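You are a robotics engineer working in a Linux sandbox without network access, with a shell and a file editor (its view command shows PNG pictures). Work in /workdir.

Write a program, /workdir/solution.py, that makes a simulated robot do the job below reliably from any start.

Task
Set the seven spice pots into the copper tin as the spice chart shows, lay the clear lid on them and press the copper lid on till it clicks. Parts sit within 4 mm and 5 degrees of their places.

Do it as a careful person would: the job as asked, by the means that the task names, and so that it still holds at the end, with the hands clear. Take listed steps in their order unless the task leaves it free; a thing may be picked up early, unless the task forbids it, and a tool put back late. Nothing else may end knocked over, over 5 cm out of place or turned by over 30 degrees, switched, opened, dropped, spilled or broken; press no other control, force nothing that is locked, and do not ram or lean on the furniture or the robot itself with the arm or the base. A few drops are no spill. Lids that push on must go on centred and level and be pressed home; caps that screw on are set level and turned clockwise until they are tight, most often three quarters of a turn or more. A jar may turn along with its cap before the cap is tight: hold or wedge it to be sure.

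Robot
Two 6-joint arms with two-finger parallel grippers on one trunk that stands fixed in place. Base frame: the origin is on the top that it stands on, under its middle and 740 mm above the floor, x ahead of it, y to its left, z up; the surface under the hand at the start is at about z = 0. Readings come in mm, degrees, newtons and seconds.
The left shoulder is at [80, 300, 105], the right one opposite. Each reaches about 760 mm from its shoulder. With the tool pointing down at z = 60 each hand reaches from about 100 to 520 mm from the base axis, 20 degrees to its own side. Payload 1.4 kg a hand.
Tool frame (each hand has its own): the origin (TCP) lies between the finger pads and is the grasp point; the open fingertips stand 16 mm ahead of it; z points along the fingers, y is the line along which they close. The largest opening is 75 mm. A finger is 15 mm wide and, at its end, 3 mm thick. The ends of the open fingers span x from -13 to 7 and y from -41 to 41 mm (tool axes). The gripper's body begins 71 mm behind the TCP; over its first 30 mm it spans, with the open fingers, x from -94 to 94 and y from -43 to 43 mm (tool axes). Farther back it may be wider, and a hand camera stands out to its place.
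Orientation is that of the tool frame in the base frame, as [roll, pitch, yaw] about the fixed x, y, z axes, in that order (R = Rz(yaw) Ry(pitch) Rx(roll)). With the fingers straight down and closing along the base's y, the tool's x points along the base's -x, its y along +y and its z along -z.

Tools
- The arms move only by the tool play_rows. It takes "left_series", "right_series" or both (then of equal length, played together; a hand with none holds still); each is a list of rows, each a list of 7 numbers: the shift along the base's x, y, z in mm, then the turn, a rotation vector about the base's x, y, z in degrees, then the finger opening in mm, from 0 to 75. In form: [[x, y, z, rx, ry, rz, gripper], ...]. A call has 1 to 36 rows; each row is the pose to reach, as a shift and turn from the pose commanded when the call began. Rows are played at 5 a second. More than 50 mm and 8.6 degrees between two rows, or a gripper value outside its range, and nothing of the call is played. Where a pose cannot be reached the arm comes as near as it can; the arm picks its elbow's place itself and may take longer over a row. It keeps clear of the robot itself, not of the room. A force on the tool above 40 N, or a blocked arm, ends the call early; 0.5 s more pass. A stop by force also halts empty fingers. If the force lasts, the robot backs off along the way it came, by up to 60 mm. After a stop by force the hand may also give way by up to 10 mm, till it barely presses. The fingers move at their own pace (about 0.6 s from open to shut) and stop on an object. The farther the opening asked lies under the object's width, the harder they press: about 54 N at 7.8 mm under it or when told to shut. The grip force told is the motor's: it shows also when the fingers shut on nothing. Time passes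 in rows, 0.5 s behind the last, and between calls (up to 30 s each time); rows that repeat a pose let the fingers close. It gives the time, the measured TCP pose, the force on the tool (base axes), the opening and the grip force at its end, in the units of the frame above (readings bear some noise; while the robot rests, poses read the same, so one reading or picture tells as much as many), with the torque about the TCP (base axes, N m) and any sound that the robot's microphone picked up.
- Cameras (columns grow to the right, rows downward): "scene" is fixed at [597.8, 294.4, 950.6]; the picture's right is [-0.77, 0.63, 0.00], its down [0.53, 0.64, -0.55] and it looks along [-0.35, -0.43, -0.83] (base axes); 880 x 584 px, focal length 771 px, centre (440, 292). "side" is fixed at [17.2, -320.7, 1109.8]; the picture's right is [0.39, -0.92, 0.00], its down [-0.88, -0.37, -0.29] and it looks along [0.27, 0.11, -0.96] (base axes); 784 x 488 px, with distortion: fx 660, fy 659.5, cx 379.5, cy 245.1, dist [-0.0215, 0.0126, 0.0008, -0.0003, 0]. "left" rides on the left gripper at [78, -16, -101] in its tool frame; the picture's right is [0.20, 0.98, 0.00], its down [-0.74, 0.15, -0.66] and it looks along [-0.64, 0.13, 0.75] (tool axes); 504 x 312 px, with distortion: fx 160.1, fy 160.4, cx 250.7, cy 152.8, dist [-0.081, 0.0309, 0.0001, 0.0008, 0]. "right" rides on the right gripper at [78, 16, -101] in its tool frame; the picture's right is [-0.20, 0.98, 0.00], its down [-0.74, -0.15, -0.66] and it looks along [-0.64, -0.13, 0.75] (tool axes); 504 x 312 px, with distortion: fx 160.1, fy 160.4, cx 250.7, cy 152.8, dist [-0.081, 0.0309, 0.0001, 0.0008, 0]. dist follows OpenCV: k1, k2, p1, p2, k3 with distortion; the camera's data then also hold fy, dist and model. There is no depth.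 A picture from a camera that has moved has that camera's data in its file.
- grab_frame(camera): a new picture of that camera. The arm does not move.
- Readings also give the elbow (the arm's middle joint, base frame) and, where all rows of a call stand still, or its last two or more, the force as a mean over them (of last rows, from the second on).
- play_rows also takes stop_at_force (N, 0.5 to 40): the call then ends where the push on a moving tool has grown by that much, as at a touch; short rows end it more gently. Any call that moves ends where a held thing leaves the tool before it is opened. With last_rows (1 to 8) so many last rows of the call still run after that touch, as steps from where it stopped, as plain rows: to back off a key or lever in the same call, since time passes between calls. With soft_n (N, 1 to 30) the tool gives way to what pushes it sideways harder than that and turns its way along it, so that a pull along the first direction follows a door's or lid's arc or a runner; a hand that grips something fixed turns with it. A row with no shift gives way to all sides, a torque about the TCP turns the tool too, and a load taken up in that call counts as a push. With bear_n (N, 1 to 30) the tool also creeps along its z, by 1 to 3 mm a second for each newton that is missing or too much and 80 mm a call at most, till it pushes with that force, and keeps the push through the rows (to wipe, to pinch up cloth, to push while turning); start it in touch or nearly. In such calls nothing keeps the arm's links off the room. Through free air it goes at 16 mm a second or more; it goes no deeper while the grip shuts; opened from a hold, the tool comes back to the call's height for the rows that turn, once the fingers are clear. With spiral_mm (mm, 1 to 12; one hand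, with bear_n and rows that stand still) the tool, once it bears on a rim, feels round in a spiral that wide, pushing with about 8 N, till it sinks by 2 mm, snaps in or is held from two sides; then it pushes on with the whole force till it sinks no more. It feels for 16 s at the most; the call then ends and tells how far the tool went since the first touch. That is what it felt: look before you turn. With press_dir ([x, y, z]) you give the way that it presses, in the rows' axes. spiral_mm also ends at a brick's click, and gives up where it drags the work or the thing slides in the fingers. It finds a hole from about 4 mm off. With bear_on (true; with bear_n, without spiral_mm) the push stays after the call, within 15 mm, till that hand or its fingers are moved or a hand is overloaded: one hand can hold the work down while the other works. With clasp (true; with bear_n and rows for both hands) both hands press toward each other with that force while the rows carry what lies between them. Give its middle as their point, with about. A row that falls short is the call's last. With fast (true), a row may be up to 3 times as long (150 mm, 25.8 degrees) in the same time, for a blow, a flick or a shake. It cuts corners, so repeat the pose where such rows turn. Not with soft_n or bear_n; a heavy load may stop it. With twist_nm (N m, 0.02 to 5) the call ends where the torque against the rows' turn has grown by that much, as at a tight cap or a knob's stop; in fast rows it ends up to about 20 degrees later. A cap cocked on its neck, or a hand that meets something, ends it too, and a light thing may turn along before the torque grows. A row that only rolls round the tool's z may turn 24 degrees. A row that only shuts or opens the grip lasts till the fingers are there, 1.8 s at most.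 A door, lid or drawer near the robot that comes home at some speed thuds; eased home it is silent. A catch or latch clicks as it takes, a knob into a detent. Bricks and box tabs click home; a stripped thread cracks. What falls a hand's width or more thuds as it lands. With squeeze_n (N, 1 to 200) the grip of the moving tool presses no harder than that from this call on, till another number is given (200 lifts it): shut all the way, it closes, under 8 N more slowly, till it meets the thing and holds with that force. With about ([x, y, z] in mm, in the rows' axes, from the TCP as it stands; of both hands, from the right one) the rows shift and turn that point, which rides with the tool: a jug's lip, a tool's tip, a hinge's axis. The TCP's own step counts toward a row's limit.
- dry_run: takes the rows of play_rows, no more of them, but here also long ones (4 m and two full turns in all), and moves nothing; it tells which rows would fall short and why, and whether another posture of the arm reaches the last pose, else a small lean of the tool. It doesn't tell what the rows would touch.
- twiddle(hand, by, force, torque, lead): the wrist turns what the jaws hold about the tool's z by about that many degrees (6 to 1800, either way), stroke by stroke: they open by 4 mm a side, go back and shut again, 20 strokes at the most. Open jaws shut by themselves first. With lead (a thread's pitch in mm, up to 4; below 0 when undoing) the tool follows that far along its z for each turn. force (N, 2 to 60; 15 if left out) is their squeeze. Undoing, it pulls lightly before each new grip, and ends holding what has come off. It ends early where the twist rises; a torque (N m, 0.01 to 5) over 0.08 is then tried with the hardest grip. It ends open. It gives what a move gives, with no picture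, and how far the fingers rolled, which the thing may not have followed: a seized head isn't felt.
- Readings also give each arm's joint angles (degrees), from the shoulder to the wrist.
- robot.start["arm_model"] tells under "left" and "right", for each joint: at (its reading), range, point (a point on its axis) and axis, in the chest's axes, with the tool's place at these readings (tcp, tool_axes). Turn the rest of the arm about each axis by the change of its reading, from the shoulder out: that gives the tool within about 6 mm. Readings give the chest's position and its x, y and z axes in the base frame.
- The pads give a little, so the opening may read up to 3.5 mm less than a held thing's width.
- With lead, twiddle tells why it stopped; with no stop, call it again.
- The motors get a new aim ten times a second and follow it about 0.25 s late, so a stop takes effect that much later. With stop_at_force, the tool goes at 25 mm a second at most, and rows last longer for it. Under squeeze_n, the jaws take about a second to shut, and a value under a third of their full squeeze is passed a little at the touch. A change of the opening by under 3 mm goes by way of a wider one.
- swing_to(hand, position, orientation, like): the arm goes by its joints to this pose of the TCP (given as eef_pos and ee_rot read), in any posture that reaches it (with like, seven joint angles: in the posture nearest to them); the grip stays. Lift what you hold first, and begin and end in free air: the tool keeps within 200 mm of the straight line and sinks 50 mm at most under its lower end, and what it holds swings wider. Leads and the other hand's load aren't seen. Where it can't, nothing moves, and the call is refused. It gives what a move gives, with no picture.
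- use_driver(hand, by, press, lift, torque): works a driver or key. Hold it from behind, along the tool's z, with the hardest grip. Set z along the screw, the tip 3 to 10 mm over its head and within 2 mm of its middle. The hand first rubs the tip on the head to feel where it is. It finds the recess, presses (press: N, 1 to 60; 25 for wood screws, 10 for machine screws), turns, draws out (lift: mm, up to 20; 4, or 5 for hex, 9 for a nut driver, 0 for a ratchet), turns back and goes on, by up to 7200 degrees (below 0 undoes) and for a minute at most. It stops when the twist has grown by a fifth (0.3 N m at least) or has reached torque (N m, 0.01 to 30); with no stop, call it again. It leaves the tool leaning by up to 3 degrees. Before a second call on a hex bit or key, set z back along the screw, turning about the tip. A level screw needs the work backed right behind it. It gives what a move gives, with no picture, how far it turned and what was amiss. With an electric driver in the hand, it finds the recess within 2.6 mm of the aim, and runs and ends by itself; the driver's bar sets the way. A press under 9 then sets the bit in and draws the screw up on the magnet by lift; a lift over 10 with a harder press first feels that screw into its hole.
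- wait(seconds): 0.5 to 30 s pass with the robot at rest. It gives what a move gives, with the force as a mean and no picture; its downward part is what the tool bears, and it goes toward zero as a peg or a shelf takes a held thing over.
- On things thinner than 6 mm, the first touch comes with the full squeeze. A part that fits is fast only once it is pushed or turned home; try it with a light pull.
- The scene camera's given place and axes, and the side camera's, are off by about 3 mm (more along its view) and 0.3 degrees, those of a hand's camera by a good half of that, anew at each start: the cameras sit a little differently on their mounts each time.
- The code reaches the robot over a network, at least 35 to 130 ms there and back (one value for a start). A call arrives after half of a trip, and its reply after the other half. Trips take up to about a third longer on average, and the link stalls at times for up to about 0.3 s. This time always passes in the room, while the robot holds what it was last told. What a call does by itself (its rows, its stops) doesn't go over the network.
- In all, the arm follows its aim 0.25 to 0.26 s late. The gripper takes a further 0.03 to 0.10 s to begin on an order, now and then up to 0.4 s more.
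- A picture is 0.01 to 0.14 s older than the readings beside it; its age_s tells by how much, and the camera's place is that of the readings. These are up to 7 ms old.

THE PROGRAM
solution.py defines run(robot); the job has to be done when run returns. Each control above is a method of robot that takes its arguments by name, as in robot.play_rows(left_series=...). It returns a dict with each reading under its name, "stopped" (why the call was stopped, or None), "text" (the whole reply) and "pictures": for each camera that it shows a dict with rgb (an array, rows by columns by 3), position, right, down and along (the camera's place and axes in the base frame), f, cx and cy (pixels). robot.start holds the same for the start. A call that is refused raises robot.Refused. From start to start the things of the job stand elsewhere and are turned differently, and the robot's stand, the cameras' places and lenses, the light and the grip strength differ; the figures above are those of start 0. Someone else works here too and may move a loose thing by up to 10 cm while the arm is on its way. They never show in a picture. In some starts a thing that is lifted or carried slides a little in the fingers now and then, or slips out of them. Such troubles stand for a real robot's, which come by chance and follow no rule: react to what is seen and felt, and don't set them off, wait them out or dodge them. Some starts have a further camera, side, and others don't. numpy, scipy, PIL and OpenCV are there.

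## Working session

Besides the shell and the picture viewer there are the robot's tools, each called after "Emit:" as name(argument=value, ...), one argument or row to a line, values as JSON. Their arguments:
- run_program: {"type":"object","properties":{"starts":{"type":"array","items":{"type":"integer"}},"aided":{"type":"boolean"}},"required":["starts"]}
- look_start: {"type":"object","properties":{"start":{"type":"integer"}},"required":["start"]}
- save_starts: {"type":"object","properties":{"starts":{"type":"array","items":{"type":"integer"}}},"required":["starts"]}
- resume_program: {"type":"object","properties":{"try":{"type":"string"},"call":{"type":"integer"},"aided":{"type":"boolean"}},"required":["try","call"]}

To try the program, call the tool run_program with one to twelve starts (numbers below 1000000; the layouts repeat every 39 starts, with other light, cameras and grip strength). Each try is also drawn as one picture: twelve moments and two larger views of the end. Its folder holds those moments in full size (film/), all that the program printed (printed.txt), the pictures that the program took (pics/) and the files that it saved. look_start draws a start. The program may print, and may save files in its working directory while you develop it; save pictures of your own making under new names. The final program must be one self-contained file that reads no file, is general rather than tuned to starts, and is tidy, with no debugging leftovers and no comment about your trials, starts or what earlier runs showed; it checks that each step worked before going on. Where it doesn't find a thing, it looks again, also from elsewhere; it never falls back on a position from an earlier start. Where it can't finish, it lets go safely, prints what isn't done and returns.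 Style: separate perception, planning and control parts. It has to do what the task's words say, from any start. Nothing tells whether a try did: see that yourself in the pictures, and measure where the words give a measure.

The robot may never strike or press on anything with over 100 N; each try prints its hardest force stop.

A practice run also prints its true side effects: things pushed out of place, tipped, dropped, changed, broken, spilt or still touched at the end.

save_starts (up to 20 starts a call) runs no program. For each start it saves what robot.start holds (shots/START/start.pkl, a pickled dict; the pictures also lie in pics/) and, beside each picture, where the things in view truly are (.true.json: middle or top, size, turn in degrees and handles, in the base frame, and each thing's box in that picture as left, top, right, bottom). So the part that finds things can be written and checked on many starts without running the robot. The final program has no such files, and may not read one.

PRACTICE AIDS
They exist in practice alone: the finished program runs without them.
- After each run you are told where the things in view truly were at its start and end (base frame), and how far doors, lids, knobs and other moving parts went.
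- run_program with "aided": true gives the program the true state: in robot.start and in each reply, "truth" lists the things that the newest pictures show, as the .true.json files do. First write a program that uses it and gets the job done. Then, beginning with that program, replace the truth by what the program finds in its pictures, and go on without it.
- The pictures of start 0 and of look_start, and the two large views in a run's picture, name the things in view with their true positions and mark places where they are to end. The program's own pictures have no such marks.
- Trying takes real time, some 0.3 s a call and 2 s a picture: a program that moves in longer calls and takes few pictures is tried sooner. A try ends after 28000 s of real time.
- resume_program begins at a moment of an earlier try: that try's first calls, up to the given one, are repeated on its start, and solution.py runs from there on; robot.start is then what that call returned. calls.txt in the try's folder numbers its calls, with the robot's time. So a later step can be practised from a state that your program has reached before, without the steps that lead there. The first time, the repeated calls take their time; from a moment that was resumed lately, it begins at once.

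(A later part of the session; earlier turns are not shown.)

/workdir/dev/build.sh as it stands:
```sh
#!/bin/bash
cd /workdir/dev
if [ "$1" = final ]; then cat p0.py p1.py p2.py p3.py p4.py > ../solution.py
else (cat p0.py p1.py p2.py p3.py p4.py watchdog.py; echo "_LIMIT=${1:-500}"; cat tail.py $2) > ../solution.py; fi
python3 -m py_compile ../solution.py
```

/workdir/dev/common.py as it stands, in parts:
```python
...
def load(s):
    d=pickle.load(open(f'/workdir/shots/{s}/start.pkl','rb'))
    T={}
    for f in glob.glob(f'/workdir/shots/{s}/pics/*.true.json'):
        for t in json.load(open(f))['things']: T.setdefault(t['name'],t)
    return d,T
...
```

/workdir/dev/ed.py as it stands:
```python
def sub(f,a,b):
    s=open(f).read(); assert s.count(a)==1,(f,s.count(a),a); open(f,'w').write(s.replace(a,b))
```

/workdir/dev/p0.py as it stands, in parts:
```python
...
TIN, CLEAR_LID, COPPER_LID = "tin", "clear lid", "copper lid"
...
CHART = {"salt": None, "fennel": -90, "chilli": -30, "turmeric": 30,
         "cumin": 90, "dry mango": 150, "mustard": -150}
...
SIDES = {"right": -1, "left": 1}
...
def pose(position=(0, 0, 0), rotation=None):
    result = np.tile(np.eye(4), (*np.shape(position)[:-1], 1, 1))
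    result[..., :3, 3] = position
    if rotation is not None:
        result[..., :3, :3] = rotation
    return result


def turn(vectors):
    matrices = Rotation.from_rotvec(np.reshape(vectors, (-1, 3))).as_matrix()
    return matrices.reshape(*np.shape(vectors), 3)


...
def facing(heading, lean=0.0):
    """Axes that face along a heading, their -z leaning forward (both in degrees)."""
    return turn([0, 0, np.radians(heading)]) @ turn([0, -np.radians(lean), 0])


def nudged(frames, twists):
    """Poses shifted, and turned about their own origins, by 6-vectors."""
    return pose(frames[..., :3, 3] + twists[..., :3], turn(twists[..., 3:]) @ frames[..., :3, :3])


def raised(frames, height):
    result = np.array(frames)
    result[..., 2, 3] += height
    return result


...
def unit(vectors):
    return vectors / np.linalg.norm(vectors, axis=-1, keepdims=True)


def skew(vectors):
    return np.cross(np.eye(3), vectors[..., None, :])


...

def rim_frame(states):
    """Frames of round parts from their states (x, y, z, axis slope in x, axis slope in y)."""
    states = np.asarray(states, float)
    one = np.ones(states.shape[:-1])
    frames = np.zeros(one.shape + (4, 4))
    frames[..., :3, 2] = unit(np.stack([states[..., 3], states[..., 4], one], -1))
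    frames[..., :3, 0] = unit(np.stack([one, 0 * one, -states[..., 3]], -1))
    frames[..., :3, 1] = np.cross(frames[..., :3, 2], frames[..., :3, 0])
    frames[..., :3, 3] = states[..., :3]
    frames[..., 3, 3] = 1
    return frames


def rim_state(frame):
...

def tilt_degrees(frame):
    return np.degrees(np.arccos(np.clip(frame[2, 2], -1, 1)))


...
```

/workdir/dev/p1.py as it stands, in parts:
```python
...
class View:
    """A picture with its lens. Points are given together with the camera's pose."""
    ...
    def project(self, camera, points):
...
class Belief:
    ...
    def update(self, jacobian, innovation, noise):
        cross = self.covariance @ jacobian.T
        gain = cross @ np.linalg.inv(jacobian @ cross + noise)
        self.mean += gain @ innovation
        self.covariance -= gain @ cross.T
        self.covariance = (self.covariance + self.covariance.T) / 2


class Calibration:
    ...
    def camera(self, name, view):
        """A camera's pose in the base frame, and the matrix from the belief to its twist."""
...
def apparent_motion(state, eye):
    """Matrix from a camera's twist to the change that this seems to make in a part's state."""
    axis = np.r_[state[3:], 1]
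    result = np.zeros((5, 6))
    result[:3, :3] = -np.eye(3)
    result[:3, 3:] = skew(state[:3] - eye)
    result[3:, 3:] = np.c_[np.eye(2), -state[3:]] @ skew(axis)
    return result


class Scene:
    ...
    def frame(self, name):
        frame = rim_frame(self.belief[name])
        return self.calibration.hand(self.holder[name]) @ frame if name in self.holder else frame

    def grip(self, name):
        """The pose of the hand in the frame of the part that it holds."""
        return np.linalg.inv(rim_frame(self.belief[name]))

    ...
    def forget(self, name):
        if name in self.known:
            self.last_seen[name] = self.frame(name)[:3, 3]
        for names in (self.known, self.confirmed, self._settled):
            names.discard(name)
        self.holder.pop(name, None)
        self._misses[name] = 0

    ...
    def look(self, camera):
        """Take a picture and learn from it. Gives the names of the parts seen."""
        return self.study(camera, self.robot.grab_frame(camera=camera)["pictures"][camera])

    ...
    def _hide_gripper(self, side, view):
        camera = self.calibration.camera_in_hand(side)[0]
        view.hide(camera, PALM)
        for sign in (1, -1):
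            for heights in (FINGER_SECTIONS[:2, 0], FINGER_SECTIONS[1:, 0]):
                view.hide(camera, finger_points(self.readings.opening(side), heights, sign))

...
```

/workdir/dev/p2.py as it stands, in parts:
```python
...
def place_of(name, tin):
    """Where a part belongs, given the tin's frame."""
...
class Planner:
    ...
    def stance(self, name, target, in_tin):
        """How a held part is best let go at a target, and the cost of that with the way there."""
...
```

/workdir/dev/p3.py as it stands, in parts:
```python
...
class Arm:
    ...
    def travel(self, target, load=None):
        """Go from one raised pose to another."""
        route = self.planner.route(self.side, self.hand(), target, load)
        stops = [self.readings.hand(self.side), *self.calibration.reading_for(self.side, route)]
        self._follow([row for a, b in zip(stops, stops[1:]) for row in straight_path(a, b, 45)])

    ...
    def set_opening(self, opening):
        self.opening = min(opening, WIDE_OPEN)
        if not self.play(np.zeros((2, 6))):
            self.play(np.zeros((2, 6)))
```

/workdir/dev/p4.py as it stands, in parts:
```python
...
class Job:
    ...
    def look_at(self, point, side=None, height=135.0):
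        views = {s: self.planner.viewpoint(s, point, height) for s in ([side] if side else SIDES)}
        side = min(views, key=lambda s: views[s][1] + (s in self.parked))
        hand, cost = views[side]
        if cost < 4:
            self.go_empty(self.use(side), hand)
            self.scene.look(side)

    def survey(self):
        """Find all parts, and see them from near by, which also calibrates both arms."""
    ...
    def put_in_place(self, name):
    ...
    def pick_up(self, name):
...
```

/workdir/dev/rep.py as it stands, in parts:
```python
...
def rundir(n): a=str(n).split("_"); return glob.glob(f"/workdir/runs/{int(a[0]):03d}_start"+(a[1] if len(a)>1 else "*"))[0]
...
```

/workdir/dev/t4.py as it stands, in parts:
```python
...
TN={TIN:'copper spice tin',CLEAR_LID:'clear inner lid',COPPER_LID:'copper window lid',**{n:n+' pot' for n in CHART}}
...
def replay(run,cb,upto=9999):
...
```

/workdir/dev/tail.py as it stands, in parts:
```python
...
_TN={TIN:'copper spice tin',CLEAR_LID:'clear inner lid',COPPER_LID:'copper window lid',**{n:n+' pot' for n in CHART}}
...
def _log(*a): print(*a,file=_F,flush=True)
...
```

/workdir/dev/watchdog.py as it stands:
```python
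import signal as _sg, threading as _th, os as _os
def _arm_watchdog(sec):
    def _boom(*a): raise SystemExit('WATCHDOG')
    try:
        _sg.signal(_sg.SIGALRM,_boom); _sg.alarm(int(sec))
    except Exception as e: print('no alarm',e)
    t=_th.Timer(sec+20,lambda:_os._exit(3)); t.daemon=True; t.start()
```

View /workdir/pics/c.png

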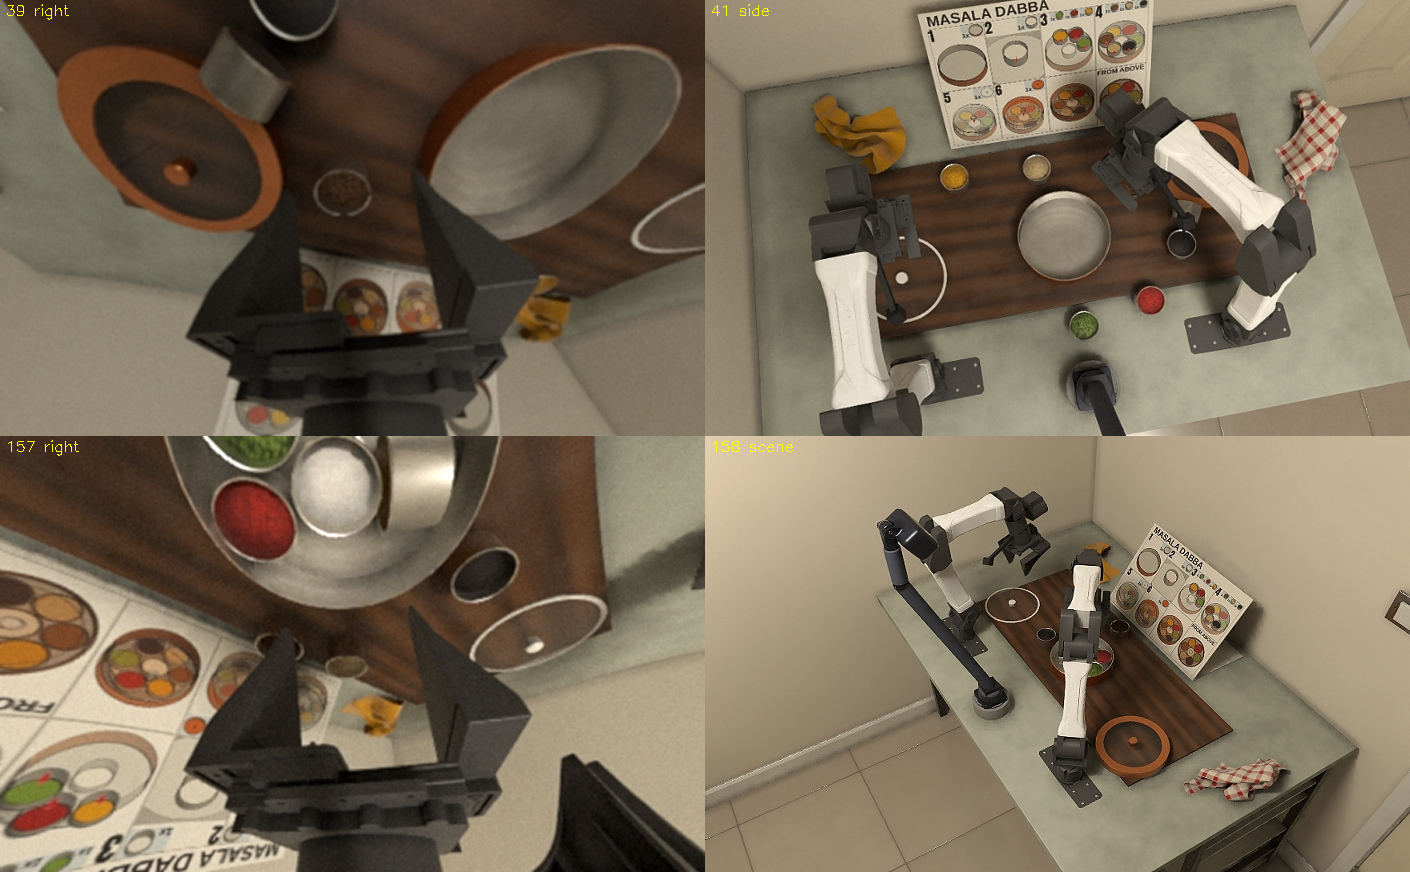

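```bash
cd /workdir/dev && cat rep.py t4.py; cat > t19.py <<'E'
import pickle,glob,numpy as np
n=0;runs=0;out=[]
for f in sorted(glob.glob('/workdir/runs/0*/log.pkl')):
    try: st,lg=pickle.load(open(f,'rb')); lg[0][2]
    except Exception: continue
    runs+=1; T={}; 
    for i,(k,kw,o) in enumerate(lg):
        T.update({t['name']:t for t in o.get('truth',[])})
        if 'held thing left' in o['text']:
            n+=1; U=dict(T)
            for _,_,p in lg[i:i+7]: U.update({t['name']:t for t in p.get('truth',[])})
            for t in U.values():
                if ('pot' in t['name'] and (t['tilt']>24 or t['centre'][2]>34)) or ('lid' in t['name'] and t['tilt']>5): print(f.split('/')[-2],i+1,len(lg),t['name'],t['centre'],t['tilt'])
print(runs,n)
E
python3 t19.py
```

```text
import glob,pickle,cv2,numpy as np
def rundir(n): a=str(n).split("_"); return glob.glob(f"/workdir/runs/{int(a[0]):03d}_start"+(a[1] if len(a)>1 else "*"))[0]
def picmap(n):
    d=rundir(n); calls=[int(l.split()[0]) for l in open(d+'/calls.txt') if 'grab_frame' in l]
    pics=sorted((f for f in glob.glob(d+'/pics/*.png') if '/000_' not in f),key=lambda f:int(f.split('/')[-1].split('_')[0]))
    return dict(zip(calls,pics))
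def loadrun(n):
    start,log=pickle.load(open(rundir(n)+'/log.pkl','rb')); pm=picmap(n)
    for i,(k,kw,o) in enumerate(log):
        if k=='grab_frame': o['pictures'][kw['camera']]['rgb']=cv2.imread(pm[i+1])[...,::-1]
    return start,log
# event replay of a run through the current Scene
import sys,types,time
from rep import *
import os
exec(open(os.environ.get('P0','p0.py')).read().replace(*os.environ.get('R1','a=a').split('=')).replace(*os.environ.get('R2','a=a').split('='))+open(os.environ.get('P1','p1.py')).read())
np.set_printoptions(precision=1,suppress=True,linewidth=200)
TN={TIN:'copper spice tin',CLEAR_LID:'clear inner lid',COPPER_LID:'copper window lid',**{n:n+' pot' for n in CHART}}
def centre(sc,n):
    f=sc.frame(n); s=SHAPES[n]; return f[:3,3]+f[:3,2]*(s.knob-s.height)/2
def replay(run,cb,upto=9999):
    d,log=loadrun(run); rd=Readings(d); sc=Scene(types.SimpleNamespace(start=d),rd,{s:Kinematics(d,s) for s in SIDES})
    T={t['name']:t for t in d.get('truth',[])}
    for c in sc.fixed_cameras: sc.study(c,d['pictures'][c])
    shut={'left':False,'right':False}
    for i,(k,kw,o) in enumerate(log[:upto]):
        T.update({t['name']:t for t in o.get('truth',[])})
        if k=='play_rows':
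            h='left' if 'left_series' in kw else 'right'; g=kw[h+'_series'][-1][6]; held=[n for n in sc.holder if sc.holder[n]==h]
            if g>0 and held:
                sc.detach(held[0])
                if held[0]==CLEAR_LID and CLEAR_LID in sc.in_tin(): sc.covered|=set(CHART)
            rd.reply=o
            if g==0 and held and rd.opening(h)<10: sc.forget(held[0])
            if g==0 and not shut[h] and rd.opening(h)>10 and sc.known-{TIN}:
                n=min(sc.known-{TIN},key=lambda n:level_gap(sc.frame(n),sc.calibration.hand(h)))
                if level_gap(sc.frame(n),sc.calibration.hand(h))<25: sc.attach(n,h); sc.covered|=set(CHART) if n not in CHART else set()
                else: print('no part at grasp',i+1)
            shut[h]=g==0
            if g==0 and rd.opening(h)<5 and 'stop_at_force' in kw and np.abs(kw[h+'_series'][-1][2])<5 and sc.calibration.hand(h)[2,3]<68 and sc.in_tin():
                hd=sc.calibration.hand(h); tp=pose(transform(hd,FINGERTIP[None])[0]+8*unit(np.array(kw[h+'_series'][-1][:3])))
                sc.touch(min(sc.in_tin(),key=lambda n:level_gap(sc.frame(n),tp)))
        elif k=='grab_frame':
            c=kw['camera']; seen=sc.study(c,o['pictures'][c]); cb(i+1,c,sc,seen,T,o['pictures'][c])
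    return sc
if __name__=='__main__':
    out=[]
    for run in sys.argv[2:]:
        def cb(i,c,sc,seen,T,pic):
            if c not in SIDES or i<24 or TIN not in sc.known: return
            v=View(pic); sc._hide_gripper(c,v); cam=sc.calibration.camera(c,v)[0]
            for n in CHART:
                t=T.get(TN[n])
                if n in sc.covered or not t or t['tilt']>0: continue
                if n in sc.holder:
                    if t['tilt']>0: continue
                    st=rim_state(sc.frame(n)); bl=[]
                else:
                    st=np.r_[np.array(t['centre'])-T[TN[TIN]]['centre']+centre(sc,TIN),0,0]
                    if n in sc.known and np.abs(st-sc.belief[n])[:2].max()<8: st=sc.belief[n]
                    bl=sc.parts(but=[n])
                st[2]=t['centre'][2]+18; st[3:]=0
                f=RimFinder(v,cam,n,bl)
                if f.pixel_size(st)<1.4 and f.in_view(st)>0.7: out.append((run,i,n,n in sc.holder,st,cam,[([k for k in SHAPES if SHAPES[k] is s][0],fr) for s,fr in bl],v.free.astype(np.uint8),pic))
        replay(run,cb)
    pickle.dump(out,open(sys.argv[1],'wb')); print(len(out))
028_start18 153 295 turmeric pot [257.0, 31.0, 41.0] 86
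028_start7 35 377 salt pot [295.0, -246.0, 37.0] 87
47 28
```

```bash
cd /workdir/dev && mkdir -p bak28 && cp p?.py bak28/ && cat > e9.py <<'E'
def _drop(j,n,rng,kind):
    sc=j.scene; p=j.pick_up(n); arm=j.arms[p.side]; c=sc.frame(TIN)[:3,3]
    a=np.radians(rng.uniform(60,200)) if kind=='in' else rng.uniform(0,6.28); u=np.array([np.cos(a),np.sin(a),0])
    if kind=='in': pt=c+u*rng.choice([rng.uniform(68,84),rng.uniform(36,48)])
    elif kind=='slot': pt=place_of(n,sc.frame(TIN))[:3,3]+u*rng.uniform(10,24)
    elif kind=='out': pt=c+u*rng.uniform(96,110)
    else: l=sc.frame(COPPER_LID)[:3,3]; pt=l+facing(rng.uniform(-60,60))@unit((c-l)*[1,1,0])*rng.uniform(98,112)
    tg=pose([pt[0],pt[1],46]); st,_=j.planner.stance(n,raised(tg,60),True)
    arm.travel(raised(tg@st@sc.grip(n),60),n); arm.set_opening(75); sc.forget(n); _log('DROP',len(j.robot.log),n,kind,pt)
    return pt
def _co(j):
    rng=np.random.default_rng(int(abs(j.robot.start['pictures']['scene']['position'][0])*100)); j.survey(); names=list(CHART); k=int(rng.integers(1,3))
    for n in names[:k]: j.put_in_place(n)
    for n,kind in zip(names[k:],rng.permutation(['in','out','lid','slot'])):
        try:
            pt=_drop(j,n,rng,kind)
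            for d in ((0,0),(-60,80),(-60,-80)): j.look_at(pt[:2]+d,None,125)
            for c in j.scene.fixed_cameras: j.scene.look(c)
            t=j.robot.truth[_TN[n]]; _log('FELL',len(j.robot.log),n,kind,t['centre'],t['tilt'],n in j.scene.known)
        except Setback: pass
Job.carry_out=_co
E
./build.sh 700 e9.py
```

```text
(no output)
```

Emit:
run_program(
  starts=[25,26,28,31,35,38],
  aided=true,
)

```text
start 25: the program ran to its end; ended at 163 s after 127 calls; force stops 0; side effects: none; picture: runs/029_start25/film.png
truly, at the start (base frame, mm): copper spice tin middle [290.0, -100.0, 33.0], turned -90.0 degrees; salt pot middle [288.0, -250.0, 28.0], turned -90.0 degrees; turmeric pot middle [119.0, -28.0, 18.0], turned 10.0 degrees; chilli pot middle [442.0, -119.0, 28.0], turned 52.0 degrees; fennel pot middle [423.0, -27.0, 28.0], turned -98.0 degrees; mustard pot middle [358.0, -233.0, 28.0], turned 94.0 degrees; dry mango pot middle [182.0, 124.0, 28.0], turned -177.0 degrees; cumin pot middle [459.0, -393.0, 28.0], turned -38.0 degrees; clear inner lid middle [374.0, 168.0, 19.0], turned 149.0 degrees; copper window lid middle [310.0, -405.0, 32.0], turned -90.0 degrees; saffron napkin middle [596.0, 291.0, 18.0], its own corners [[677.0, 376.0, 1.0], [582.0, 344.0, 1.0], [526.0, 293.0, 1.0], [648.0, 209.0, 2.0]], 30% lying open; teak board middle [330.0, -100.0, 5.0], turned -90.0 degrees; spice chart middle [618.0, -107.0, 133.0], turned -88.0 degrees; red checked tea towel middle [409.0, -645.0, 27.0], its own corners [[535.0, -681.0, 5.0], [433.0, -644.0, 1.0], [270.0, -605.0, 3.0], [407.0, -572.0, 1.0]], 18% lying open
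truly, at the end (base frame, mm): copper spice tin middle [290.0, -100.0, 33.0], turned -90.0 degrees; salt pot middle [294.0, -100.0, 32.0], turned -61.0 degrees; turmeric pot middle [345.0, -95.0, 56.0], turned -37.0 degrees; chilli pot middle [367.0, -13.0, 40.0], turned 123.0 degrees; fennel pot middle [234.0, -91.0, 44.0], turned -78.0 degrees; mustard pot middle [358.0, -233.0, 28.0], turned 94.0 degrees; dry mango pot middle [182.0, 124.0, 28.0], turned -177.0 degrees; cumin pot middle [454.0, -456.0, 28.0], turned -40.0 degrees; clear inner lid middle [374.0, 168.0, 19.0], turned 149.0 degrees; copper window lid middle [310.0, -405.0, 32.0], turned -90.0 degrees; red checked tea towel middle [409.0, -645.0, 27.0], its own corners [[535.0, -681.0, 5.0], [433.0, -644.0, 1.0], [270.0, -605.0, 3.0], [407.0, -572.0, 1.0]], 18% lying open; teak board middle [330.0, -100.0, 5.0], turned -90.0 degrees; saffron napkin middle [596.0, 291.0, 18.0], its own corners [[677.0, 376.0, 1.0], [582.0, 344.0, 1.0], [526.0, 293.0, 1.0], [648.0, 209.0, 2.0]], 30% lying open
real 158 cpu 25

start 26: the program ran to its end; ended at 328 s after 261 calls; force stops 0; side effects: none; picture: runs/029_start26/film.png
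truly, at the start (base frame, mm): copper spice tin middle [290.0, 0.0, 33.0], turned -90.0 degrees; salt pot middle [128.0, -41.0, 18.0], turned 47.0 degrees; turmeric pot middle [449.0, -39.0, 28.0], turned 70.0 degrees; chilli pot middle [387.0, -154.0, 28.0], turned 98.0 degrees; fennel pot middle [267.0, -141.0, 28.0], turned -25.0 degrees; mustard pot middle [115.0, 130.0, 18.0], turned 119.0 degrees; dry mango pot middle [133.0, -147.0, 18.0], turned -149.0 degrees; cumin pot middle [449.0, 121.0, 28.0], turned 24.0 degrees; clear inner lid middle [325.0, 381.0, 19.0], turned -119.0 degrees; copper window lid middle [310.0, -305.0, 32.0], turned -90.0 degrees; saffron napkin middle [596.0, 391.0, 18.0], its own corners [[677.0, 476.0, 1.0], [582.0, 444.0, 1.0], [526.0, 393.0, 1.0], [648.0, 309.0, 2.0]], 30% lying open; red checked tea towel middle [409.0, -545.0, 27.0], its own corners [[535.0, -581.0, 5.0], [433.0, -544.0, 1.0], [270.0, -505.0, 3.0], [407.0, -472.0, 1.0]], 18% lying open; teak board middle [330.0, 0.0, 5.0], turned -90.0 degrees; spice chart middle [622.0, 0.0, 133.0], turned -90.0 degrees
truly, at the end (base frame, mm): copper spice tin middle [280.0, 99.0, 33.0], turned -88.0 degrees; salt pot middle [278.0, 99.0, 32.0], turned 97.0 degrees; turmeric pot middle [325.0, -173.0, 37.0], turned 3.0 degrees; chilli pot middle [316.0, 74.0, 41.0], turned 67.0 degrees; fennel pot middle [222.0, 70.0, 41.0], turned -78.0 degrees; mustard pot middle [112.0, 130.0, 18.0], turned 122.0 degrees; dry mango pot middle [133.0, -147.0, 18.0], turned -149.0 degrees; cumin pot middle [175.0, 154.0, 40.0], turned 9.0 degrees; clear inner lid middle [325.0, 381.0, 19.0], turned -119.0 degrees; copper window lid middle [310.0, -305.0, 32.0], turned -90.0 degrees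; red checked tea towel middle [409.0, -545.0, 27.0], its own corners [[535.0, -581.0, 5.0], [433.0, -544.0, 1.0], [270.0, -505.0, 3.0], [407.0, -472.0, 1.0]], 18% lying open; saffron napkin middle [596.0, 391.0, 18.0], its own corners [[677.0, 476.0, 1.0], [582.0, 444.0, 1.0], [526.0, 393.0, 1.0], [648.0, 309.0, 2.0]], 30% lying open; teak board middle [330.0, 0.0, 5.0], turned -90.0 degrees
salt: the tin is not where it was
salt: it does not go into its place
salt: it does not go into its place
real 335 cpu 45

start 28: the program ran to its end; ended at 177 s after 129 calls; force stops 0; side effects: none; picture: runs/029_start28/film.png
truly, at the start (base frame, mm): copper spice tin middle [290.0, -100.0, 33.0], turned -90.0 degrees; salt pot middle [458.0, -2.0, 28.0], turned 62.0 degrees; turmeric pot middle [143.0, 134.0, 24.0], turned -171.0 degrees; chilli pot middle [454.0, -183.0, 28.0], turned -124.0 degrees; fennel pot middle [120.0, 42.0, 18.0], turned -54.0 degrees; mustard pot middle [289.0, -244.0, 28.0], turned 56.0 degrees; dry mango pot middle [126.0, -131.0, 18.0], turned -177.0 degrees; cumin pot middle [372.0, -250.0, 28.0], turned -90.0 degrees; clear inner lid middle [361.0, 207.0, 19.0], turned -5.0 degrees; copper window lid middle [310.0, -405.0, 32.0], turned -90.0 degrees; saffron napkin middle [596.0, 291.0, 18.0], its own corners [[677.0, 376.0, 1.0], [582.0, 344.0, 1.0], [526.0, 293.0, 1.0], [648.0, 209.0, 2.0]], 30% lying open; teak board middle [330.0, -100.0, 5.0], turned -90.0 degrees; spice chart middle [619.0, -126.0, 133.0], turned -90.0 degrees; red checked tea towel middle [409.0, -645.0, 27.0], its own corners [[535.0, -681.0, 5.0], [433.0, -644.0, 1.0], [270.0, -605.0, 3.0], [407.0, -572.0, 1.0]], 18% lying open
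truly, at the end (base frame, mm): copper spice tin middle [290.0, -100.0, 33.0], turned -90.0 degrees; salt pot middle [293.0, -91.0, 32.0], turned 62.0 degrees; turmeric pot middle [329.0, -285.0, 40.0], turned 77.0 degrees; chilli pot middle [427.0, -197.0, 28.0], turned -124.0 degrees; fennel pot middle [304.0, -157.0, 32.0], turned -101.0 degrees; mustard pot middle [289.0, -244.0, 28.0], turned 56.0 degrees; dry mango pot middle [126.0, -131.0, 18.0], turned -177.0 degrees; cumin pot middle [233.0, -89.0, 44.0], turned -27.0 degrees; clear inner lid middle [361.0, 207.0, 19.0], turned -5.0 degrees; copper window lid middle [310.0, -405.0, 32.0], turned -90.0 degrees; red checked tea towel middle [409.0, -645.0, 27.0], its own corners [[535.0, -681.0, 5.0], [433.0, -644.0, 1.0], [270.0, -605.0, 3.0], [407.0, -572.0, 1.0]], 18% lying open; teak board middle [330.0, -100.0, 5.0], turned -90.0 degrees; saffron napkin middle [596.0, 291.0, 18.0], its own corners [[677.0, 376.0, 1.0], [582.0, 344.0, 1.0], [526.0, 293.0, 1.0], [648.0, 209.0, 2.0]], 30% lying open
real 176 cpu 26

start 31: the program ran to its end; ended at 189 s after 142 calls; force stops 0; side effects: none; picture: runs/029_start31/film.png
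truly, at the start (base frame, mm): copper spice tin middle [287.0, -112.0, 33.0], turned -90.0 degrees; salt pot middle [226.0, -243.0, 28.0], turned 176.0 degrees; turmeric pot middle [128.0, -152.0, 18.0], turned -46.0 degrees; chilli pot middle [462.0, -135.0, 28.0], turned 157.0 degrees; fennel pot middle [451.0, 57.0, 28.0], turned 124.0 degrees; mustard pot middle [193.0, -357.0, 28.0], turned 42.0 degrees; dry mango pot middle [215.0, 37.0, 28.0], turned -65.0 degrees; cumin pot middle [436.0, -230.0, 28.0], turned -110.0 degrees; clear inner lid middle [333.0, 253.0, 19.0], turned 126.0 degrees; copper window lid middle [388.0, -447.0, 32.0], turned 99.0 degrees; saffron napkin middle [595.0, 291.0, 17.0], its own corners [[678.0, 376.0, 1.0], [582.0, 344.0, 1.0], [527.0, 293.0, 1.0], [649.0, 209.0, 3.0]], 29% lying open; teak board middle [327.0, -112.0, 5.0], turned -90.0 degrees; spice chart middle [616.0, -81.0, 133.0], turned -91.0 degrees; red checked tea towel middle [409.0, -645.0, 27.0], its own corners [[535.0, -681.0, 5.0], [433.0, -644.0, 1.0], [270.0, -605.0, 3.0], [407.0, -572.0, 1.0]], 18% lying open
truly, at the end (base frame, mm): copper spice tin middle [287.0, -112.0, 33.0], turned -90.0 degrees; salt pot middle [288.0, -113.0, 32.0], turned -161.0 degrees; turmeric pot middle [399.0, -71.0, 40.0], turned -70.0 degrees; chilli pot middle [334.0, -82.0, 41.0], turned 156.0 degrees; fennel pot middle [434.0, -31.0, 37.0], turned 125.0 degrees; mustard pot middle [193.0, -357.0, 28.0], turned 42.0 degrees; dry mango pot middle [215.0, 37.0, 28.0], turned -65.0 degrees; cumin pot middle [390.0, -308.0, 37.0], turned -173.0 degrees; clear inner lid middle [333.0, 253.0, 19.0], turned 126.0 degrees; copper window lid middle [388.0, -447.0, 32.0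], turned 99.0 degrees; red checked tea towel middle [409.0, -645.0, 27.0], its own corners [[535.0, -681.0, 5.0], [433.0, -644.0, 1.0], [270.0, -605.0, 3.0], [407.0, -572.0, 1.0]], 18% lying open; teak board middle [327.0, -112.0, 5.0], turned -90.0 degrees; saffron napkin middle [595.0, 291.0, 17.0], its own corners [[678.0, 376.0, 1.0], [582.0, 344.0, 1.0], [527.0, 293.0, 1.0], [649.0, 209.0, 3.0]], 29% lying open
real 185 cpu 27

start 35: the program ran to its end; ended at 288 s after 204 calls; force stops 0; side effects: none; picture: runs/029_start35/film.png
truly, at the start (base frame, mm): copper spice tin middle [290.0, 0.0, 33.0], turned -90.0 degrees; salt pot middle [181.0, -293.0, 28.0], turned -57.0 degrees; turmeric pot middle [372.0, 150.0, 28.0], turned -90.0 degrees; chilli pot middle [455.0, 156.0, 28.0], turned 30.0 degrees; fennel pot middle [140.0, 121.0, 24.0], turned 158.0 degrees; mustard pot middle [118.0, -33.0, 18.0], turned -13.0 degrees; dry mango pot middle [165.0, 233.0, 28.0], turned -88.0 degrees; cumin pot middle [138.0, -152.0, 23.0], turned 118.0 degrees; clear inner lid middle [373.0, 328.0, 19.0], turned 115.0 degrees; copper window lid middle [379.0, -306.0, 32.0], turned 176.0 degrees; saffron napkin middle [596.0, 391.0, 18.0], its own corners [[677.0, 476.0, 1.0], [582.0, 444.0, 1.0], [526.0, 393.0, 1.0], [648.0, 309.0, 2.0]], 30% lying open; red checked tea towel middle [409.0, -545.0, 27.0], its own corners [[535.0, -581.0, 5.0], [433.0, -544.0, 1.0], [270.0, -505.0, 3.0], [407.0, -472.0, 1.0]], 18% lying open; teak board middle [330.0, 0.0, 5.0], turned -90.0 degrees; spice chart middle [621.0, 24.0, 133.0], turned -91.0 degrees
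truly, at the end (base frame, mm): copper spice tin middle [290.0, 0.0, 33.0], turned -90.0 degrees; salt pot middle [289.0, 0.0, 32.0], turned -58.0 degrees; turmeric pot middle [372.0, 150.0, 28.0], turned -90.0 degrees; chilli pot middle [455.0, 156.0, 28.0], turned 30.0 degrees; fennel pot middle [180.0, 36.0, 37.0], turned -115.0 degrees; mustard pot middle [118.0, -33.0, 18.0], turned -13.0 degrees; dry mango pot middle [165.0, 233.0, 28.0], turned -88.0 degrees; cumin pot middle [138.0, -152.0, 23.0], turned 118.0 degrees; clear inner lid middle [373.0, 328.0, 19.0], turned 115.0 degrees; copper window lid middle [379.0, -306.0, 32.0], turned 176.0 degrees; red checked tea towel middle [409.0, -545.0, 27.0], its own corners [[535.0, -581.0, 5.0], [433.0, -544.0, 1.0], [270.0, -505.0, 3.0], [407.0, -472.0, 1.0]], 18% lying open; teak board middle [330.0, 0.0, 5.0], turned -90.0 degrees; saffron napkin middle [596.0, 391.0, 18.0], its own corners [[677.0, 476.0, 1.0], [582.0, 444.0, 1.0], [526.0, 393.0, 1.0], [648.0, 309.0, 2.0]], 30% lying open
fennel: it slipped out of the fingers
Stopped, not found: fennel. Not done: salt, fennel, chilli, turmeric, cumin, dry mango, mustard, clear lid, copper lid.
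real 266 cpu 43

start 38: the program ran to its end; ended at 236 s after 160 calls; force stops 0; side effects: none; picture: runs/029_start38/film.png
truly, at the start (base frame, mm): copper spice tin middle [290.0, 100.0, 33.0], turned -90.0 degrees; salt pot middle [465.0, -26.0, 28.0], turned -104.0 degrees; turmeric pot middle [132.0, 67.0, 18.0], turned 41.0 degrees; chilli pot middle [448.0, 122.0, 28.0], turned 54.0 degrees; fennel pot middle [123.0, 195.0, 18.0], turned 175.0 degrees; mustard pot middle [285.0, -55.0, 28.0], turned 74.0 degrees; dry mango pot middle [399.0, 251.0, 28.0], turned -56.0 degrees; cumin pot middle [146.0, -135.0, 24.0], turned -128.0 degrees; clear inner lid middle [235.0, 430.0, 19.0], turned 69.0 degrees; copper window lid middle [310.0, -205.0, 32.0], turned -90.0 degrees; red checked tea towel middle [409.0, -445.0, 27.0], its own corners [[535.0, -481.0, 5.0], [433.0, -444.0, 1.0], [270.0, -405.0, 3.0], [407.0, -372.0, 1.0]], 18% lying open; teak board middle [330.0, 100.0, 5.0], turned -90.0 degrees; saffron napkin middle [596.0, 491.0, 18.0], its own corners [[677.0, 576.0, 1.0], [582.0, 544.0, 1.0], [526.0, 493.0, 1.0], [648.0, 409.0, 2.0]], 30% lying open; spice chart middle [624.0, 96.0, 133.0], turned -90.0 degrees
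truly, at the end (base frame, mm): copper spice tin middle [294.0, 158.0, 33.0], turned -91.0 degrees; salt pot middle [298.0, 159.0, 32.0], turned -50.0 degrees; turmeric pot middle [223.0, -103.0, 37.0], turned 33.0 degrees; chilli pot middle [274.0, 198.0, 41.0], turned 31.0 degrees; fennel pot middle [305.0, 100.0, 32.0], turned -122.0 degrees; mustard pot middle [285.0, -55.0, 28.0], turned 74.0 degrees; dry mango pot middle [399.0, 251.0, 28.0], turned -56.0 degrees; cumin pot middle [197.0, 19.0, 28.0], turned 28.0 degrees; clear inner lid middle [235.0, 430.0, 19.0], turned 69.0 degrees; copper window lid middle [310.0, -205.0, 32.0], turned -90.0 degrees; red checked tea towel middle [409.0, -445.0, 27.0], its own corners [[535.0, -481.0, 5.0], [433.0, -444.0, 1.0], [270.0, -405.0, 3.0], [407.0, -372.0, 1.0]], 18% lying open; teak board middle [330.0, 100.0, 5.0], turned -90.0 degrees; saffron napkin middle [596.0, 491.0, 18.0], its own corners [[677.0, 576.0, 1.0], [582.0, 544.0, 1.0], [526.0, 493.0, 1.0], [648.0, 409.0, 2.0]], 30% lying open
real 229 cpu 37
```

```bash
cd /workdir/dev && grep FELL ../runs/029*/log.txt | cut -c9-
```

```text
029_start25/log.txt:FELL 76 fennel in [234.0, -91.0, 44.0] 44 False
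029_start25/log.txt:FELL 98 chilli out [367.0, -13.0, 40.0] 65 False
029_start25/log.txt:FELL 119 turmeric slot [345.0, -95.0, 56.0] 33 False
029_start26/log.txt:FELL 192 fennel in [222.0, 70.0, 41.0] 87 False
029_start26/log.txt:FELL 216 chilli slot [316.0, 74.0, 41.0] 87 False
029_start26/log.txt:FELL 238 turmeric lid [325.0, -173.0, 37.0] 87 False
029_start26/log.txt:FELL 260 cumin out [175.0, 154.0, 40.0] 53 True
029_start28/log.txt:FELL 75 fennel slot [304.0, -157.0, 32.0] 0 True
029_start28/log.txt:FELL 107 turmeric lid [327.0, -281.0, 40.0] 55 False
029_start28/log.txt:FELL 128 cumin in [233.0, -89.0, 44.0] 52 False
029_start31/log.txt:FELL 75 fennel out [417.0, -44.0, 37.0] 87 False
029_start31/log.txt:FELL 95 chilli in [306.0, -70.0, 41.0] 87 False
029_start31/log.txt:FELL 119 turmeric slot [399.0, -71.0, 40.0] 45 False
029_start31/log.txt:FELL 141 cumin lid [390.0, -308.0, 37.0] 87 False
029_start38/log.txt:FELL 94 fennel slot [305.0, 100.0, 32.0] 0 True
029_start38/log.txt:FELL 114 chilli in [274.0, 198.0, 41.0] 87 False
029_start38/log.txt:FELL 135 turmeric lid [223.0, -103.0, 37.0] 87 False
029_start38/log.txt:FELL 159 cumin out [197.0, 19.0, 28.0] 180 False
```

```bash
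cd /workdir/dev && python3 - <<'E'
from ed import sub
s=open('p0.py').read(); a=s.index('def rim_frame'); b=s.index('def tilt_degrees')
open('p0.py','w').write(s[:a]+'''def rim_frame(states):
    """Frames of round parts from their states (x, y, z, tilt toward x, tilt toward y)."""
    states = np.asarray(states, float)
    return pose(states[..., :3], turn(states[..., [4, 3, 3]] * [-1, 1, 0]))


def rim_state(frame):
    axis = frame[:3, 2]
    sine = np.linalg.norm(axis[:2]) + 1e-12
    return np.r_[frame[:3, 3], axis[:2] / sine * np.arctan2(sine, axis[2])]


'''+s[b:])
sub('p1.py','''    axis = np.r_[state[3:], 1]
''','''    tilt = np.linalg.norm(state[3:]) + 1e-9
    toward = state[3:] / tilt
    stretch = tilt / np.tan(tilt)
    across = toward[::-1] * [-1, 1]
''')
sub('p1.py','''    result[3:, 3:] = np.c_[np.eye(2), -state[3:]] @ skew(axis)
''','''    result[3:, 3:5] = [[0, -1], [1, 0]] + (stretch - 1) * np.outer(across, toward)
    result[3:, 5] = -tilt * across
''')
E
cat > t20.py <<'E'
# collect fallen-pot views
from t4 import *
import re
out=[]
for run in sys.argv[2:]:
    L=open(rundir(run)+'/log.txt').read()
    spans=[(int(a),int(b),n) for (a,),(b,n) in zip(re.findall(r'DROP (\d+)()',L) and [(x,) for x in re.findall(r'DROP (\d+)',L)],re.findall(r'FELL (\d+) (dry mango|\w+)',L))]
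    spans=spans or {'28_7':[(37,75,'salt')],'28_18':[(155,190,'turmeric')],'29_35':[(int(re.findall(r'  (\d+) .*held thing',L)[0]),int(re.findall(r'  (\d+) .*held thing',L)[0])+38,'fennel')]}[run]
    V={s:[] for s in spans}
    def cb(i,c,sc,seen,T,pic):
        for s in spans:
            if s[0]<i<=s[1]:
                v=View(pic)
                if c in SIDES: sc._hide_gripper(c,v)
                for n in CHART:
                    if n in sc.known and T[TN[n]]['tilt']>26: print(run,i,'false upright',n,sc.belief[n]*[1,1,1,57,57]); sc.forget(n)
                V[s].append((i,c,pic,v.free.astype(np.uint8),sc.calibration.camera(c,v)[0],{n:sc.frame(n) for n in sc.known if n!=s[2]},dict(T)))
    replay(run,cb,spans[-1][1])
    out+=[(run,s[2],V[s]) for s in spans]
pickle.dump(out,open(sys.argv[1],'wb')); print(len(out))
E
python3 - <<'E'
exec(open('p0.py').read()+open('p1.py').read())
for s in ([10,20,30,0,0],[10,20,30,.5,-.3],[10,20,30,-1.2,.4]):
    s=np.array(s,float); eye=np.array([50,-60,200.]); J=np.array([(rim_state(pose(eye)@np.linalg.inv(nudged(pose(eye),t*1e-6))@rim_frame(s))-s)/1e-6 for t in np.eye(6)]).T
    print(np.abs(J-apparent_motion(s,eye)).max())
E
(OMP_NUM_THREADS=1 timeout 400 python3 t20.py /tmp/f1.pkl 29_25 29_26 29_28 28_7 > /tmp/a.txt 2>&1 &); OMP_NUM_THREADS=1 timeout 400 python3 t20.py /tmp/f2.pkl 29_31 29_38 29_35 28_18; sleep 3; cat /tmp/a.txt
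cat > t21.py <<'E'
from t4 import *
D=pickle.load(open('/tmp/f1.pkl','rb'))+pickle.load(open('/tmp/f2.pkl','rb'))
def crop(v,cam,c,k=1):
    p=v.project(cam,np.array([c]))[0]; h=50*v.focal[0]/max((c-cam[:3,3])@cam[:3,2],60); s=150*k/(2*h)
    M=np.array([[s,0,75*k-s*p[0]],[0,s,75*k-s*p[1]]]); return cv2.warpAffine(v.rgb.astype(np.uint8)[...,::-1].copy(),M,(150*k,150*k),flags=cv2.INTER_CUBIC),M
if __name__=='__main__':
  rows=[]
  for run,n,V in D:
    t=V[-1][6][TN[n]]
    if t['tilt']<20: continue
    ims=[crop(View(pic),cam,np.array(t['centre']))[0] for i,c,pic,free,cam,P,T in V[:5]]
    ims+=[0*ims[0]]*(5-len(ims)); cv2.putText(ims[0],f'{run} {n[:3]} {t["tilt"]}',(2,12),0,0.45,(0,255,255),1); rows.append(np.hstack(ims))
  rows+=[0*rows[0]]*(len(rows)%2); h=len(rows)//2
  cv2.imwrite('/workdir/pics/c.png',np.hstack([np.vstack(rows[:h]),np.vstack(rows[h:])]))
E
python3 t21.py
```

```text
8.502861078341084e-05
8.502861078341084e-05
8.502861078341084e-05
29_31 69 false upright fennel [379.5 -63.6 103.5   0.    0. ]
29_31 89 false upright chilli [319.4 -44.3 103.7   0.    0. ]
29_31 113 false upright turmeric [345.2 -73.8 106.2   0.    0. ]
29_31 135 false upright cumin [ 392.4 -349.1  107.4    0.     0. ]
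29_38 108 false upright chilli [264.6 226.4 106.    0.    0. ]
29_38 128 false upright turmeric [272.7 -70.3 106.8   0.    0. ]
29_38 153 false upright cumin [240.2  79.4 104.    0.    0. ]
10
29_25 70 false upright fennel [221.3 -91.5 108.6   0.    0. ]
29_25 92 false upright chilli [358.9 -28.8 102.6   0.    0. ]
29_25 113 false upright turmeric [332.3 -95.4 106.7   0.    0. ]
29_26 186 false upright fennel [242.2  86.5 106.3   0.    0. ]
29_26 209 false upright chilli [334.4  57.9 106.3   0.    0. ]
29_26 232 false upright turmeric [ 318.6 -206.   106.     0.     0. ]
29_26 254 false upright cumin [179.7 130.4 104.3   0.    0. ]
29_26 256 false upright cumin [162.5 162.   50.7 -11.4   8.8]
29_28 101 false upright turmeric [ 310.3 -296.   104.6    0.     0. ]
29_28 122 false upright cumin [223.6 -85.2 107.3   0.    0. ]
11
```

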